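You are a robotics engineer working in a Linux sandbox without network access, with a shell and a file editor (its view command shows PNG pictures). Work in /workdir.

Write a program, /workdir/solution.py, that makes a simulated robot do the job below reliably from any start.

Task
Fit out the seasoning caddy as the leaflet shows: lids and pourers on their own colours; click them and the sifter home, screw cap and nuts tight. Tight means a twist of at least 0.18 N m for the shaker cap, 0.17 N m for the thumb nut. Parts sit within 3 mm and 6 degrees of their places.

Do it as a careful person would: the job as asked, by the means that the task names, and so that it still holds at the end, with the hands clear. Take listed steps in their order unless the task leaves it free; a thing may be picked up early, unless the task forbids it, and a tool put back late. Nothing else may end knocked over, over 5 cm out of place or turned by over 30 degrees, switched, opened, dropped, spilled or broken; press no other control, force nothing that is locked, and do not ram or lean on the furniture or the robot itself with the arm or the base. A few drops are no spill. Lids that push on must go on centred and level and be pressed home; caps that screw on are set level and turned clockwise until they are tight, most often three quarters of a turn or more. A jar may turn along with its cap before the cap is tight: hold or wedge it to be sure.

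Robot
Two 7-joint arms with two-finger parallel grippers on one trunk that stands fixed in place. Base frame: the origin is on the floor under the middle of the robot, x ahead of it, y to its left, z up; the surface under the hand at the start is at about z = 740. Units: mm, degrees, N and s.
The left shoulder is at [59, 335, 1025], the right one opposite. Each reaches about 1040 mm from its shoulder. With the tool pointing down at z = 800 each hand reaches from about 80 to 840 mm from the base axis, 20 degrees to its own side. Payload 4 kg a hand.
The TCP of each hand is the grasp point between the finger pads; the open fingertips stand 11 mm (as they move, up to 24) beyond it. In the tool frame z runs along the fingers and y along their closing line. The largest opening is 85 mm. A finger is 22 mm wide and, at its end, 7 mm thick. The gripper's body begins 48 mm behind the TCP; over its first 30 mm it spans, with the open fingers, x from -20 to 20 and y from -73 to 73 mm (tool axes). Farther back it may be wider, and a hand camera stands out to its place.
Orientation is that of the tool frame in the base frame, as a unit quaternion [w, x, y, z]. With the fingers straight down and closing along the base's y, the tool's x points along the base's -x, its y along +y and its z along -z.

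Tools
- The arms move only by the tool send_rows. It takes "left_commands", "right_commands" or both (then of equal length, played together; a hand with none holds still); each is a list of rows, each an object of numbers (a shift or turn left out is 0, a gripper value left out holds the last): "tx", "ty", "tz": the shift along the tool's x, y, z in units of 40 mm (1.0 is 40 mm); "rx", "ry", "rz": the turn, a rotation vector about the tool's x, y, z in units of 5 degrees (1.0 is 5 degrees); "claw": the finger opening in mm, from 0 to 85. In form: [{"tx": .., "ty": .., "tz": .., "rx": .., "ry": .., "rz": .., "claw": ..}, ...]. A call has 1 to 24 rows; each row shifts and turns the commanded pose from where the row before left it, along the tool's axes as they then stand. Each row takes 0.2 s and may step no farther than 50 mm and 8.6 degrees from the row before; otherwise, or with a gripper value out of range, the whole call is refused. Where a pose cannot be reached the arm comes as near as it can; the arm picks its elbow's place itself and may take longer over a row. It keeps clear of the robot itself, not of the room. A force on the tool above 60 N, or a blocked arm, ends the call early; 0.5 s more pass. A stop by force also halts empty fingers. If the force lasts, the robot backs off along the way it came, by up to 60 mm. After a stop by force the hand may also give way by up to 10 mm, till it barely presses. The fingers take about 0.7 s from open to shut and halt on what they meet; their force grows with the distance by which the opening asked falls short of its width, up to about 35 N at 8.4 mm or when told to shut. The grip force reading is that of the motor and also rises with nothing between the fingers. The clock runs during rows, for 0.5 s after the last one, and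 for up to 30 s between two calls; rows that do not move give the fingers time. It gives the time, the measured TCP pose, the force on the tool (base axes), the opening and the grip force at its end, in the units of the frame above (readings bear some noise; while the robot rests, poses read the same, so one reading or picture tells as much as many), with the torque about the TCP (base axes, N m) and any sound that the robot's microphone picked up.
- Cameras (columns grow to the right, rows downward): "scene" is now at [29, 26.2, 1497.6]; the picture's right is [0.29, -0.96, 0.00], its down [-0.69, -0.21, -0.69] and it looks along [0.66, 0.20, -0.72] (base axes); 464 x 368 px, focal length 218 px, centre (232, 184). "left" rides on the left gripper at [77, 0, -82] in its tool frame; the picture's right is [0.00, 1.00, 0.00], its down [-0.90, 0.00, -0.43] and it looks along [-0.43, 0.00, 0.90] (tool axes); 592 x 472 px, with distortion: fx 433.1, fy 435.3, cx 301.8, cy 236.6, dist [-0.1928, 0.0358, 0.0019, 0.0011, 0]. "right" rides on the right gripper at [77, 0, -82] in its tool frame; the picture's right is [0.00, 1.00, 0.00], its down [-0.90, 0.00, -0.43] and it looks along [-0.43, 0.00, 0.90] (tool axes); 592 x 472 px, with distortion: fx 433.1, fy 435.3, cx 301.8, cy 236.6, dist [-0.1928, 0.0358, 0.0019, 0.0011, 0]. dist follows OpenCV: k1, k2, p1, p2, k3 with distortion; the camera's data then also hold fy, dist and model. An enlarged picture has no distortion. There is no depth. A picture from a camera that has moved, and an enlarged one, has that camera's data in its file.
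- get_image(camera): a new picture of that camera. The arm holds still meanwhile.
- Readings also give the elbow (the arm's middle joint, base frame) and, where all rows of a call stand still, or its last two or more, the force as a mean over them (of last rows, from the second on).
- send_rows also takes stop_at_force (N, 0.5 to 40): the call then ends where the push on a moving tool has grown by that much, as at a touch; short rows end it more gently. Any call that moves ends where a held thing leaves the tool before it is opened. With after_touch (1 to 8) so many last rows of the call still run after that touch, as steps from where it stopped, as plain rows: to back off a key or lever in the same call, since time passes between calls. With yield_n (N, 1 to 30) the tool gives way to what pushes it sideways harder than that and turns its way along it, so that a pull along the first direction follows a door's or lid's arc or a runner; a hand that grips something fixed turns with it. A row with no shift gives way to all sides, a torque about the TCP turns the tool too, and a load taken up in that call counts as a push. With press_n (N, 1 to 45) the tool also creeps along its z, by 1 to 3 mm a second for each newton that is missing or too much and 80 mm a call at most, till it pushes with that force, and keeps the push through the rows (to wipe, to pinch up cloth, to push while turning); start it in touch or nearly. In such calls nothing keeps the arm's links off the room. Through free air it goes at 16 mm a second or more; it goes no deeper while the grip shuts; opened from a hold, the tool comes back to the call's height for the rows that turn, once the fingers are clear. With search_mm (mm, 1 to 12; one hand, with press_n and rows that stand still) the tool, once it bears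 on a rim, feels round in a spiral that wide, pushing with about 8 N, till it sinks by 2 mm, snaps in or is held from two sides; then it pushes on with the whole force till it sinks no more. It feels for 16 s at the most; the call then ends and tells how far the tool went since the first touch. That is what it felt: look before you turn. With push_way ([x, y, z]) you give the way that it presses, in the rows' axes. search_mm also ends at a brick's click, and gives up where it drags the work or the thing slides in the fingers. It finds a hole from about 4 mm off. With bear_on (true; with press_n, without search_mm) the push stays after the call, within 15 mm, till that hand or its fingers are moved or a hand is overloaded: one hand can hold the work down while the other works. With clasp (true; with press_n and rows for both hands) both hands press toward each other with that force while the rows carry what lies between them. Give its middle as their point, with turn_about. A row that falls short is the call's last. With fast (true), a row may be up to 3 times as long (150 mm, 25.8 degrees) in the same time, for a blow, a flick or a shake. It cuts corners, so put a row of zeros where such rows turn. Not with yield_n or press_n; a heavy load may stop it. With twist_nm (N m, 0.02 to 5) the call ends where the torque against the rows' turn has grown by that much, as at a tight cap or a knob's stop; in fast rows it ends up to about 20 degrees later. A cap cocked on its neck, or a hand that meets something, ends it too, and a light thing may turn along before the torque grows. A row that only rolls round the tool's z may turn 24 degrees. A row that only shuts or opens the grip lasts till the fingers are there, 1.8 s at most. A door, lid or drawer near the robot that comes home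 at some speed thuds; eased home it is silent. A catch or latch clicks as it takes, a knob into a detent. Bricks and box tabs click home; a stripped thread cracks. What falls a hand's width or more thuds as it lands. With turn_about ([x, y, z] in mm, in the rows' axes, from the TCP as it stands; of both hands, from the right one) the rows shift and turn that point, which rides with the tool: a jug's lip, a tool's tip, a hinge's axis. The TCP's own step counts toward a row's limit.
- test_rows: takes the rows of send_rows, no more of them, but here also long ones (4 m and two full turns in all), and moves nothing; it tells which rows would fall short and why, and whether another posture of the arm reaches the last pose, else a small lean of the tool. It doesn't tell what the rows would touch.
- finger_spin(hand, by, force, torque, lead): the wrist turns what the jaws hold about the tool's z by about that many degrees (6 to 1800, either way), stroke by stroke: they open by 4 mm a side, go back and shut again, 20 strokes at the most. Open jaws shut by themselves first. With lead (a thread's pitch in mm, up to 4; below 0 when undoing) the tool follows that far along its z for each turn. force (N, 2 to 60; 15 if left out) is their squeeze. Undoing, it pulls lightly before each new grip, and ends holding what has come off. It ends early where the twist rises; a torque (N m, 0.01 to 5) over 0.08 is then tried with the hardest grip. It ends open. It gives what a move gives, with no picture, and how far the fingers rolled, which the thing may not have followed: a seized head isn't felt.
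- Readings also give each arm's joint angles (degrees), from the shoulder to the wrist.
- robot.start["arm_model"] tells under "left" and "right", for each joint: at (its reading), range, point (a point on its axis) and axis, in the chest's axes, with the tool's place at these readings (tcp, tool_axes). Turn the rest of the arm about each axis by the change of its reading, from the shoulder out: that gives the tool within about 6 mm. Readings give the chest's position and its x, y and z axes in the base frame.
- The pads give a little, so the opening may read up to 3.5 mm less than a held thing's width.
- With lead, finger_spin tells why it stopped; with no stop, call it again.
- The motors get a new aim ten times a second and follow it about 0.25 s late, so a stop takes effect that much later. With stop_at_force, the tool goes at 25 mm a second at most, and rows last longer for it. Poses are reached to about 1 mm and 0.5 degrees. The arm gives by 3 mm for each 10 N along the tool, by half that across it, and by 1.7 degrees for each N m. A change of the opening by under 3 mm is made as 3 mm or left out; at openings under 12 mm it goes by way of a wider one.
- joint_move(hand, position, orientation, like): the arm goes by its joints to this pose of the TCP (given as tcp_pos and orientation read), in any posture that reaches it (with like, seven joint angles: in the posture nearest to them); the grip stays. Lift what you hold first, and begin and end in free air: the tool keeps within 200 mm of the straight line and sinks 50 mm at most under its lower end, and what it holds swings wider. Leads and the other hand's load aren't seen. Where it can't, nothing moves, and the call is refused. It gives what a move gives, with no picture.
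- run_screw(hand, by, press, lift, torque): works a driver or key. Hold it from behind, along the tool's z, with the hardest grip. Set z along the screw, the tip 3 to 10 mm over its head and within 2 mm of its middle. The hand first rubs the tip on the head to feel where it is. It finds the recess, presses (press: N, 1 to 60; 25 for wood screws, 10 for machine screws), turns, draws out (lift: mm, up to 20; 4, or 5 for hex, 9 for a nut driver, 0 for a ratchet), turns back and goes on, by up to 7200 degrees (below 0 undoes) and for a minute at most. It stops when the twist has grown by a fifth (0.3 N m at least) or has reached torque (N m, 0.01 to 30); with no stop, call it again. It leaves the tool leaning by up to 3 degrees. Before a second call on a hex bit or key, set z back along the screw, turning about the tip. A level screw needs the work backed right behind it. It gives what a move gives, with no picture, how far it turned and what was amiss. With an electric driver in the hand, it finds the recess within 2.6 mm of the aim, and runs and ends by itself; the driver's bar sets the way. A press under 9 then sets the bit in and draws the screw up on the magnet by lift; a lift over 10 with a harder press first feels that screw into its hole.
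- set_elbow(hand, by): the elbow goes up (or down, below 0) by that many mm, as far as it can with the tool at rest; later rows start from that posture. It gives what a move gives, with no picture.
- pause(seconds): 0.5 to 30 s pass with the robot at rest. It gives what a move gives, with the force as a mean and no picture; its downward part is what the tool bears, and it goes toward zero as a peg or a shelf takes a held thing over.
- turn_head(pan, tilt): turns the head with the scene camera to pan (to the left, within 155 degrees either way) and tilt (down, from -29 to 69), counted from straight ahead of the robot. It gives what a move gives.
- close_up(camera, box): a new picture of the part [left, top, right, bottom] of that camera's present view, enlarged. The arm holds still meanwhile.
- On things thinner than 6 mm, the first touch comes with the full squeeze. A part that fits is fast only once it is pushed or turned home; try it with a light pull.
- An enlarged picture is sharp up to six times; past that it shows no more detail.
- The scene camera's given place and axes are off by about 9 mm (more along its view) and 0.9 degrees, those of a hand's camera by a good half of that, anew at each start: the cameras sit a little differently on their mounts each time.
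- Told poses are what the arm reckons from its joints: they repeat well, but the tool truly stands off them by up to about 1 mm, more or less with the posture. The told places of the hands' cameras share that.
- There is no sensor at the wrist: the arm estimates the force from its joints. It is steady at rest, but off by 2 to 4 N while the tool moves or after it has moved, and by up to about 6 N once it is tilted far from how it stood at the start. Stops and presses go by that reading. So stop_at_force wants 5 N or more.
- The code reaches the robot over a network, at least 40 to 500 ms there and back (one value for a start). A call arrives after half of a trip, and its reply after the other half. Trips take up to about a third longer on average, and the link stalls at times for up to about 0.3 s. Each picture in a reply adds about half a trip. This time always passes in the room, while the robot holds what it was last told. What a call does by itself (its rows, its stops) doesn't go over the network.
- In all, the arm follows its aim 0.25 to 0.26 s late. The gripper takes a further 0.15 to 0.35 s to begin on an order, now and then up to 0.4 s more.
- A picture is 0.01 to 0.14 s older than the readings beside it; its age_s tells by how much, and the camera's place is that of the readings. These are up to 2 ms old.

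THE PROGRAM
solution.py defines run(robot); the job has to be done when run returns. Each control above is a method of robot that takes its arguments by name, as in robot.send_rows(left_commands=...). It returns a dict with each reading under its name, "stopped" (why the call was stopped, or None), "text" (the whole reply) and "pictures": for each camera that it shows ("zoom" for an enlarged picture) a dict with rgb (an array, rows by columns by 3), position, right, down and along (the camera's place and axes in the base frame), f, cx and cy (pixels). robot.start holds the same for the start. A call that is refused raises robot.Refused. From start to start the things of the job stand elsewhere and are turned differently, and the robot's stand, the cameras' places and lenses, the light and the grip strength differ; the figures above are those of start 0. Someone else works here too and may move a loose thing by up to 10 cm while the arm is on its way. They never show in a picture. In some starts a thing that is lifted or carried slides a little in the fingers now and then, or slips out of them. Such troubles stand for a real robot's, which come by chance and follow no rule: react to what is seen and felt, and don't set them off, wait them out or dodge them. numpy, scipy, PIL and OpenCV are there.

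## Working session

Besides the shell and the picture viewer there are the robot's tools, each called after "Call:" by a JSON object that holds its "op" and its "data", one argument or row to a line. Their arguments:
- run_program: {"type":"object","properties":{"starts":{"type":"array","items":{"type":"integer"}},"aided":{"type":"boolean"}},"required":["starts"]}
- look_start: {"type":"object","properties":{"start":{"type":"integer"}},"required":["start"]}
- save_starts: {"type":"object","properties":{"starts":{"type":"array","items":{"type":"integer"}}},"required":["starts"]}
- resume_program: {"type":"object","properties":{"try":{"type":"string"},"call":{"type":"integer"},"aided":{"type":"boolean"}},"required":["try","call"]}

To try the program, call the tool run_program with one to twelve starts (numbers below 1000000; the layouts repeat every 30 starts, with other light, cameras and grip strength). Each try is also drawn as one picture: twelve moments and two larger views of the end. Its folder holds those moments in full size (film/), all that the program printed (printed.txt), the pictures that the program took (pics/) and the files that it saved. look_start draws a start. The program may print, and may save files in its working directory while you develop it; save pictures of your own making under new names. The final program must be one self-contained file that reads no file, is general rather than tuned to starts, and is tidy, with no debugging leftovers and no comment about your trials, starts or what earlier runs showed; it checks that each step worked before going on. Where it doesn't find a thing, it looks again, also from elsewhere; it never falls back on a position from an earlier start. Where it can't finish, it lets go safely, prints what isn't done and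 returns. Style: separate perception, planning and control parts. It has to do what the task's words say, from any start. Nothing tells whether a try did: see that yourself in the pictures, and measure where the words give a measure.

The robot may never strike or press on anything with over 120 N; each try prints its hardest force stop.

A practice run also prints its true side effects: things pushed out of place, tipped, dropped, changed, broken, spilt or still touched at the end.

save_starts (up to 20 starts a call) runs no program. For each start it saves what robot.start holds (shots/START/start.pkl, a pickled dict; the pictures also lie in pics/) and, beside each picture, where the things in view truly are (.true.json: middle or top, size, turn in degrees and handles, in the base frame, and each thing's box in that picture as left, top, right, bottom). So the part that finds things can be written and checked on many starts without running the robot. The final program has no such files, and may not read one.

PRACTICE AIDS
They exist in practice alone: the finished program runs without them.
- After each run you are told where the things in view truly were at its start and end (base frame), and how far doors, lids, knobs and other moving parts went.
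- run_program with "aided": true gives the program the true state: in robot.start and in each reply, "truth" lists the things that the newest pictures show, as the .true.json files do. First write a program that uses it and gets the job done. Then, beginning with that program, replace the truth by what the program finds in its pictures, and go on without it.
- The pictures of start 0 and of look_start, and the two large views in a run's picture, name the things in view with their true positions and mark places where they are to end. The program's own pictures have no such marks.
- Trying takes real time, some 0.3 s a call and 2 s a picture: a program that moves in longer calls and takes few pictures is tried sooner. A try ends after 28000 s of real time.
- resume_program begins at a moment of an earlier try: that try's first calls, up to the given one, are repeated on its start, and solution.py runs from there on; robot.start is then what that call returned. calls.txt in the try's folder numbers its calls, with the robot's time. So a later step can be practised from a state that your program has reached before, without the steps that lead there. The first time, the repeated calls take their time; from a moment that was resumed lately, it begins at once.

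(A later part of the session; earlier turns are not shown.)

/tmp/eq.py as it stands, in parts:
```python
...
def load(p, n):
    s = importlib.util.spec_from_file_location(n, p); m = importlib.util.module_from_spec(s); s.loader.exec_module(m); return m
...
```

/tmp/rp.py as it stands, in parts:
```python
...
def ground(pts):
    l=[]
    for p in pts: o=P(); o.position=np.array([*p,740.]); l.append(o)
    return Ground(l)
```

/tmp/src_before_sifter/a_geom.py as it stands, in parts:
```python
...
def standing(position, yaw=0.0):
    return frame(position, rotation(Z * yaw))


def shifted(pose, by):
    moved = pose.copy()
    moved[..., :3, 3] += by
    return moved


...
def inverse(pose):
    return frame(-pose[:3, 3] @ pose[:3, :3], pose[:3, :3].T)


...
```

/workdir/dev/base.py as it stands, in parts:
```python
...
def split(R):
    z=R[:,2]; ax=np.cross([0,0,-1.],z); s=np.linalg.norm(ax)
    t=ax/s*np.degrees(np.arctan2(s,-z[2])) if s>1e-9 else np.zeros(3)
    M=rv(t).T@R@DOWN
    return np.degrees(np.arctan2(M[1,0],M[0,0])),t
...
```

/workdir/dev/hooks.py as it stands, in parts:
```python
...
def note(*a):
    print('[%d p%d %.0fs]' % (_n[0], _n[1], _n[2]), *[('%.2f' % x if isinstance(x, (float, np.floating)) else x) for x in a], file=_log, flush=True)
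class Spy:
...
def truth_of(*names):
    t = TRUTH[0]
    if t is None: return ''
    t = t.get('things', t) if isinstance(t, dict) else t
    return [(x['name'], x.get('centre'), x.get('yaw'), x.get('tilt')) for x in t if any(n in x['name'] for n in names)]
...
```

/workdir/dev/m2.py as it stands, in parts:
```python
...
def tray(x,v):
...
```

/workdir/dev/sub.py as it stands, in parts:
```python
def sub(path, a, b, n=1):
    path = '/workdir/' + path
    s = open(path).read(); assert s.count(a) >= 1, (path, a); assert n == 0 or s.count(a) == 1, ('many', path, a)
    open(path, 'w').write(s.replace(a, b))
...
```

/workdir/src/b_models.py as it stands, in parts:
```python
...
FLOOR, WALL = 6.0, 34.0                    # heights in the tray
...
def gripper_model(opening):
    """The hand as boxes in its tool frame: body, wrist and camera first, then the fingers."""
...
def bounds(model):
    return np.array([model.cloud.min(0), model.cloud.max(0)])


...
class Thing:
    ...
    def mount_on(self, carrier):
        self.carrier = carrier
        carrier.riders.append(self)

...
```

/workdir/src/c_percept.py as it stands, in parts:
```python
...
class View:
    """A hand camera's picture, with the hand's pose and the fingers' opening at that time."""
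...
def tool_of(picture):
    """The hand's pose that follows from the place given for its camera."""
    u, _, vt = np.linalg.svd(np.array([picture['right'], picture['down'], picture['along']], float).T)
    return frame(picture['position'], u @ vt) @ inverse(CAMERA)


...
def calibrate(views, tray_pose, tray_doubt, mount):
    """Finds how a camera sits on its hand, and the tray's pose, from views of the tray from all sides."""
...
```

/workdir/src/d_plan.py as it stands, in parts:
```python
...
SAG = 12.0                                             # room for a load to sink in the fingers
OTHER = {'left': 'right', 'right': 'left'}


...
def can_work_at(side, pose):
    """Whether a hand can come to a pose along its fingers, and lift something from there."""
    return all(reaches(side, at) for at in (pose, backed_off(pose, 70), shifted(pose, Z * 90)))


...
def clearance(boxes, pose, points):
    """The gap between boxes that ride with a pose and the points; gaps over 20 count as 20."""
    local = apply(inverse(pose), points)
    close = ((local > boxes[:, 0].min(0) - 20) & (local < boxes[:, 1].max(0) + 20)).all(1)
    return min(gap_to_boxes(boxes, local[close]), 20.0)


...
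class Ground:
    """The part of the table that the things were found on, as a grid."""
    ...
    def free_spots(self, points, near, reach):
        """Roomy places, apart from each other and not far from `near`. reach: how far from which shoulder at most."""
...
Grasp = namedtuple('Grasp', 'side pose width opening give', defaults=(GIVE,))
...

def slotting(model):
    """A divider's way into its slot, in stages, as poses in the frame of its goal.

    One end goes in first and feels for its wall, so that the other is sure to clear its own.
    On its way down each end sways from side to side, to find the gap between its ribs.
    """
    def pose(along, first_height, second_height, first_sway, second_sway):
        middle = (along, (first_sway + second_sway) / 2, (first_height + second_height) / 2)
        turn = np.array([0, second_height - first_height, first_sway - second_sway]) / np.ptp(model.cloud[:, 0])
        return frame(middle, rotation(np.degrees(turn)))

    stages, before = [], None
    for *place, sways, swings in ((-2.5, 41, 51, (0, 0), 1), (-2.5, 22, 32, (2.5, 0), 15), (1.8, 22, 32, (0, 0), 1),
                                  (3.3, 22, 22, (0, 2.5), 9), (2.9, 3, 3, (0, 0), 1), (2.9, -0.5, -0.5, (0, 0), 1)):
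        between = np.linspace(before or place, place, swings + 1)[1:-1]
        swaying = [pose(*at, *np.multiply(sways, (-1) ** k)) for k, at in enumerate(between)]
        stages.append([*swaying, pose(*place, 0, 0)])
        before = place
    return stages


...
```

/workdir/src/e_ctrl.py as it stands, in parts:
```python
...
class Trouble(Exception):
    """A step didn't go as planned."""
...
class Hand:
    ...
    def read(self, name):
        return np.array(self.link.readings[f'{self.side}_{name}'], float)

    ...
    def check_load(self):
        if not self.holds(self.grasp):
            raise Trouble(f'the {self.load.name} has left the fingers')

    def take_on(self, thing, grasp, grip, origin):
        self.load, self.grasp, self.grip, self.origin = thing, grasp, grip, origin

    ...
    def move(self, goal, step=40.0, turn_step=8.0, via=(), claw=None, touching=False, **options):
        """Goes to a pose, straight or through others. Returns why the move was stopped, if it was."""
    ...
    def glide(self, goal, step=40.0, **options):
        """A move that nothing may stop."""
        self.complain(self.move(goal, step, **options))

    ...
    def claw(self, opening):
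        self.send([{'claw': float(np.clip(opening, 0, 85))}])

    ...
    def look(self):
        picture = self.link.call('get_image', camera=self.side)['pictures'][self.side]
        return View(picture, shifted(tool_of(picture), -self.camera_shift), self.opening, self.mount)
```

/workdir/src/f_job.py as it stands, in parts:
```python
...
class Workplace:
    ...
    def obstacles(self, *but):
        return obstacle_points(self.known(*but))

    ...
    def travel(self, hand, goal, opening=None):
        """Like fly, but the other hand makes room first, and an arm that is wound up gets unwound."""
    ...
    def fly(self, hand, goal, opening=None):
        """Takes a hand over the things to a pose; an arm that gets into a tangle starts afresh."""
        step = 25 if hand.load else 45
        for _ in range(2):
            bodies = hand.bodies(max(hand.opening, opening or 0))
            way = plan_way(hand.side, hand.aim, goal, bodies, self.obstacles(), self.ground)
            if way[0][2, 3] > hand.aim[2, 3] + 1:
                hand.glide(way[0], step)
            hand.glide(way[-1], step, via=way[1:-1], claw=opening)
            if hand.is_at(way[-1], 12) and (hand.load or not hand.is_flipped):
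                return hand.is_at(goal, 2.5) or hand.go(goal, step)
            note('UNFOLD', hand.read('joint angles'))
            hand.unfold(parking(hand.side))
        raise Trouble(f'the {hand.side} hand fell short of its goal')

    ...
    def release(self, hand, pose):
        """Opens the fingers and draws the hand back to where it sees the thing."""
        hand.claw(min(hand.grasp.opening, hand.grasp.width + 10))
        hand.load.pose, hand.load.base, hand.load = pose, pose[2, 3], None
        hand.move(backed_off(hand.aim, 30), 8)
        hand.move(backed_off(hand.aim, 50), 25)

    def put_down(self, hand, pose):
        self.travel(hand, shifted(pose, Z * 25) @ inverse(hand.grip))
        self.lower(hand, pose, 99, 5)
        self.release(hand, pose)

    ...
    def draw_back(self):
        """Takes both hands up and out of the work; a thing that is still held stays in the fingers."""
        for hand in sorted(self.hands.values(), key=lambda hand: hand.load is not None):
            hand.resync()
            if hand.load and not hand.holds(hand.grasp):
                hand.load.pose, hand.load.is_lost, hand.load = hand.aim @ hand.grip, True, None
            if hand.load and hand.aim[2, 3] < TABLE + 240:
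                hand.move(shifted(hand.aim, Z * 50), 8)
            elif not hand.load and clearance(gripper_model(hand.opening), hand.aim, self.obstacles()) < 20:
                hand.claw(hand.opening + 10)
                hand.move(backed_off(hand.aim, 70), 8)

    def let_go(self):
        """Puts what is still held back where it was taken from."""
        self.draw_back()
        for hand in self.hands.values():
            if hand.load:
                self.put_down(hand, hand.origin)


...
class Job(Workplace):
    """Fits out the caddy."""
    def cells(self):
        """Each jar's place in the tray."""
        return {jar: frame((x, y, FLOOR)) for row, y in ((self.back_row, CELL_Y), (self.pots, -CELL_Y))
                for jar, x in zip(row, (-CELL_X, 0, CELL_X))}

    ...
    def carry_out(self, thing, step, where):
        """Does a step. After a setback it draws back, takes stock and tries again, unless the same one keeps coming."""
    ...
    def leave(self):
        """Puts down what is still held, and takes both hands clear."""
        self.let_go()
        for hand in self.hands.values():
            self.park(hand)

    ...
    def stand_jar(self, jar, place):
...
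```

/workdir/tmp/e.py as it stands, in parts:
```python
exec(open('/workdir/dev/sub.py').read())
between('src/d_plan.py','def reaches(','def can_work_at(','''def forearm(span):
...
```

```bash
cd /workdir && cp -r src /tmp/src_v4 && cat > /tmp/p1.py <<'E'
exec(open('/workdir/dev/sub.py').read())
sub('/workdir/src/e_ctrl.py','''            raise Trouble(f'the {self.load.name} has left the fingers')
''','''            raise Trouble(f'the {self.load.name} has slipped in or out of the fingers')

    def sort_out_slip(self):
        """Shuts the fingers to feel if the load is gone, or is still there and hangs lower, by a narrower part."""
        self.claw(0)
        thing, width = self.load, self.opening
        note('slip', thing.name, width, self.read('grip_force'))
        thing.pose, thing.is_lost = self.aim @ self.grip, True
        if width < 2:
            self.load = None
        else:
            self.grasp = self.grasp._replace(width=width + 1, opening=width + 12)
            self.grip = inverse(self.aim) @ shifted(thing.pose, -Z * DROOP)
''')
sub('/workdir/src/d_plan.py','''OTHER = {'left': 'right', 'right': 'left'}
''','''DROOP = 35.0                                           # how much lower a load may hang that has slipped
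OTHER = {'left': 'right', 'right': 'left'}
''')
sub('/workdir/src/d_plan.py','''def slotting(model):
''','''def plan_set_aside(side, model, origin, grip, points, ground):
    """A roomy place on the table for a held part, turned as at its origin; the origin itself, failing that."""
    spots = ground.free_spots(points, origin[:3, 3], {side: 800})
    for pose in (shifted(origin, (spot - origin[:3, 3]) * (1, 1, 0)) for spot in spots):
        tool = pose @ inverse(grip)
        gap = min(clearance(bounds(model)[None], pose, points), clearance(gripper_model(70), tool, points))
        if can_work_at(side, tool) and gap > 15:
            return pose
    return origin


def slotting(model):
''')
sub('/workdir/src/f_job.py','''                hand.glide(way[0], step)
''','''                hand.glide(way[0], step)
            if hand.load:
                hand.check_load()
''')
sub('/workdir/src/f_job.py','''                hand.load.pose, hand.load.is_lost, hand.load = hand.aim @ hand.grip, True, None
''','''                hand.sort_out_slip()
''')
sub('/workdir/src/f_job.py','''        """Puts what is still held back where it was taken from."""
        self.draw_back()
        for hand in self.hands.values():
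            if hand.load:
                self.put_down(hand, hand.origin)
''','''        """Puts what is still held back where it was taken from, or on free table if it has slipped."""
        self.draw_back()
        for hand in self.hands.values():
            if hand.load and hand.load.is_lost:
                self.set_aside(hand)
            elif hand.load:
                self.put_down(hand, hand.origin)

    def set_aside(self, hand):
        """Lowers a thing that has slipped in the fingers till it is felt to rest. It has to be sought there."""
        rest = plan_set_aside(hand.side, hand.load.model, hand.origin, hand.grip, self.obstacles(), self.ground)
        tool = rest @ inverse(hand.grip)
        self.travel(hand, shifted(tool, Z * 15))
        hand.move(shifted(tool, -Z * (DROOP + 3)), 3, touching=True, stop_at_force=8)
        note('set aside', rest[:3, 3], hand.pose[:3, 3] - tool[:3, 3], hand.read('force'), hand.opening)
        self.release(hand, rest)
''')
E
python3 /tmp/p1.py && cat > dev/x18.py <<'E'
CAP_ = 420
import glob, json
def run(robot):
    robot = Spy(robot); job = Job(robot)
    try:
        R = '/workdir/runs/046_start318/pics/'; num = lambda f: int(f.split('/')[-1].split('_')[0])
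        def V(f):
            p = json.load(open(f[:-3] + 'json')); p['rgb'] = cv2.imread(f)[..., ::-1].copy(); return View(p, tool_of(p), 85, np.zeros(6))
        pose = standing((566, 185, 740), -90)
        for h, sl, d in ((job.left, slice(2, 8), (5, 5, 0.5, 0, 0, 1)), (job.right, slice(1, 5), (0.7, 0.7, 0.5, 0, 0, 0.1))):
            vs = [V(f) for f in sorted(glob.glob(R + '*_%s.png' % h.side), key=num)[sl]]
            for _ in range(3):
                h.mount, found, sup = calibrate(vs, pose, d, h.mount)
                if h is job.left: pose = found
            note('cal', h.mount, found[:3, 3], sup)
        job.tray.pose = standing((573, 180, 740), -89.5)
        job.plate.pose = job.tray.pose; job.plate.mount_on(job.tray)
        def on(t, p): t.pose = job.tray.pose @ p; t.base = t.pose[2, 3]; t.mount_on(job.tray)
        on(job.long, standing(Z * FLOOR))
        for s, x in zip(job.shorts, (-36, 36)): on(s, standing((x, 0, FLOOR), 90))
        for j in job.back_row[:2]: on(j, job.cells()[j])
        def at(t, x, y, yaw=0): t.pose = standing((x, y, 740), yaw)
        for t, p in zip([job.back_row[2], *job.pots, *job.lids, *job.stoppers, job.cap, *job.nuts, job.handle],
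                        [(817, -229), (688, -249), (709, -133)[::1] and (708, -30), (709, -133), (620, -112), (586, -206), (624, -29), (459, -35), (537, -15), (492, -123), (850, 420), (500, 480), (540, 600), (712, 190, -89)]): at(t, *p)
        job.rack.pose = standing((625, 466, 740), 13); job.leaflet.pose = standing((930, 190, 740), -90)
        job.ground = Ground(job.things); job.leaflet.pose = None
        h, sh = job.right, job.back_row[2]
        note('state', h.opening, h.read('grip_force'), h.pose[:3, 3], h.read('force'), truth_of('shaker'))
        p = json.load(open(R + '275_right.json')); tool = tool_of(p)
        h.take_on(sh, Grasp('right', inverse(sh.pose) @ tool, 54, 70), inverse(tool) @ sh.pose, sh.pose)
        h.look(); note('truth', truth_of('shaker', 'pot')); note('reckoned', (h.pose @ h.grip)[:3, 3])
        first = [True]
        def step(t, w):
            if first: first.pop(); h.check_load()
            job.stand_jar(t, w)
        job.carry_out(sh, step, job.cells()[sh]); job.leave(); print('DONE')
    except SystemExit: pass
    except Exception:
        note(traceback.format_exc()); print(traceback.format_exc().strip().split('\n')[-1][:200])
E
python3 dev/build.py exp=dev/x18.py
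```

```text
Traceback (most recent call last):
  File "/tmp/p1.py", line 2, in <module>
    sub('/workdir/src/e_ctrl.py','''            raise Trouble(f'the {self.load.name} has left the fingers')
    ~~~^^^^^^^^^^^^^^^^^^^^^^^^^^^^^^^^^^^^^^^^^^^^^^^^^^^^^^^^^^^^^^^^^^^^^^^^^^^^^^^^^^^^^^^^^^^^^^^^^^^^
  File "<string>", line 3, in sub
FileNotFoundError: [Errno 2] No such file or directory: '/workdir//workdir/src/e_ctrl.py'
Traceback (most recent call last):
  File "/workdir/dev/build.py", line 14, in <module>
    if 'exp' in a: src+=open(a['exp']).read()
                        ~~~~^^^^^^^^^^
FileNotFoundError: [Errno 2] No such file or directory: 'dev/x18.py'
```

Call:
{"op": "resume_program", "data": {
  "try": "046_start318",
  "call": 241,
  "aided": true
}}

```text
start 318: the program ran to its end; ended at 2033 s after 817 calls; force stops 0; side effects: none; picture: runs/047_start318/film.png
truly, at the start (base frame, mm): caddy tray middle [566.0, 185.0, 764.0], turned -90.0 degrees; long divider middle [634.0, 425.0, 767.0], turned 13.0 degrees; short divider middle [625.0, 466.0, 767.0], turned 13.0 degrees; short divider middle [616.0, 507.0, 767.0], turned 13.0 degrees; salt pot middle [688.0, -249.0, 772.0], turned -80.0 degrees; sugar pot middle [708.0, -30.0, 772.0], turned -83.0 degrees; pepper pot middle [709.0, -133.0, 772.0], turned -100.0 degrees; soy cruet middle [792.0, -124.0, 785.0], turned -107.0 degrees; vinegar cruet middle [788.0, 8.0, 785.0], turned -96.0 degrees; chilli shaker middle [817.0, -229.0, 780.0], turned -70.0 degrees; carrying handle middle [712.0, 190.0, 801.0], turned -89.0 degrees; pot lid middle [620.0, -112.0, 753.0], turned -96.0 degrees; pot lid middle [586.0, -206.0, 753.0], turned -83.0 degrees; pot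 lid middle [624.0, -29.0, 753.0], turned -87.0 degrees; pourer middle [459.0, -35.0, 755.0], turned -108.0 degrees; pourer middle [537.0, -15.0, 755.0], turned -116.0 degrees
truly, at the end (base frame, mm): caddy tray middle [576.0, 166.0, 764.0], turned -87.0 degrees; long divider middle [635.0, 542.0, 761.0], turned -1.0 degrees; short divider middle [591.0, 431.0, 776.0], turned -12.0 degrees; short divider middle [183.0, 31.0, 49.0], turned -59.0 degrees; salt pot middle [690.0, -250.0, 772.0], turned -82.0 degrees; sugar pot middle [687.0, -9.0, 772.0], turned -167.0 degrees; pepper pot middle [672.0, -117.0, 772.0], turned -65.0 degrees; soy cruet middle [607.0, 240.0, 791.0], turned -73.0 degrees; vinegar cruet middle [613.0, 169.0, 791.0], turned -72.0 degrees; chilli shaker middle [637.0, -225.0, 767.0], turned -48.0 degrees; carrying handle middle [712.0, 190.0, 801.0], turned -89.0 degrees; pot lid middle [617.0, -112.0, 753.0], turned -97.0 degrees; pot lid middle [568.0, -185.0, 753.0], turned -68.0 degrees; pot lid middle [624.0, -29.0, 753.0], turned -87.0 degrees; pourer middle [422.0, -89.0, 753.0], turned -34.0 degrees; pourer middle [537.0, -15.0, 755.0], turned -116.0 degrees
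Setback with the long divider: there is no way to grip the long divider.
Setback with the long divider: the left hand was stopped in row 7 (left hand): the force on the tool changed by as much as was asked.
Setback with the long divider: the long divider has left the fingers.
Setback with the long divider: the long divider was not found.
Setback with the long divider: the long divider was not found.
Stopped: the long divider could not be fitted. Not done: long divider, short divider, short divider, black cruet, green cruet, shaker, black pourer, green pourer, sifter, cap, blue pot, pink pot, yellow pot, blue lid, pink lid, yellow lid, handle, thumb nut, thumb nut.
```

```bash
cd /workdir && cmp solution.py /tmp/final_v4.py && cmp solution.py runs/046_start104/solution.py && echo "solution.py = tested build" && diff -r src /tmp/src_v4 && echo "src unchanged"; grep -nE "note\(|checkpoint|open\(|pickle|truth" solution.py | head; python3 - <<'E'
import cv2,numpy as np,glob
ims=[]
for s in (104,131,215,142,177,236,289,360,413):
    fs=sorted(glob.glob(f'/workdir/runs/046_start{s}/pics/*_left.png'),key=lambda f:int(f.split('/')[-1].split('_')[0]))
    im=cv2.imread(fs[-1])[70:400].copy(); cv2.putText(im,str(s),(4,22),0,0.7,(0,0,255),2); ims.append(im)
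cv2.imwrite('/workdir/tmp/nuts46.png',np.vstack([np.hstack(ims[i:i+3]) for i in range(0,9,3)]))
E
```

```text
solution.py = tested build
src unchanged
```

View /workdir/tmp/nuts46.png

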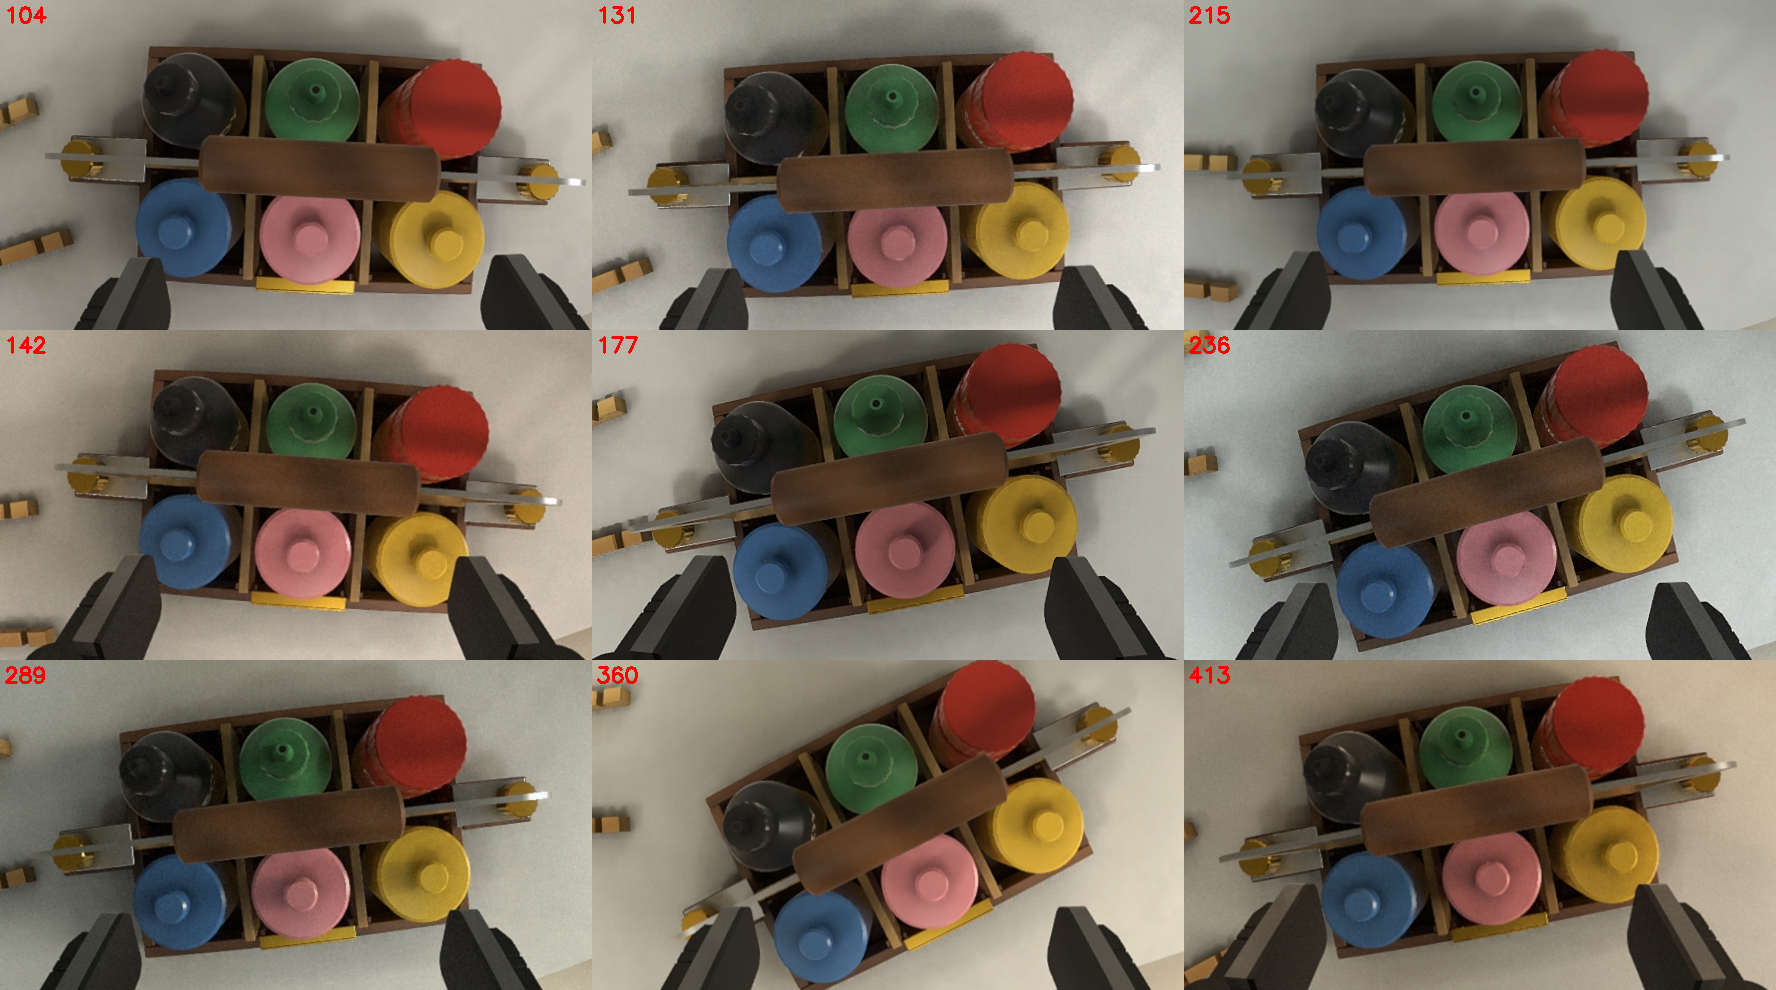

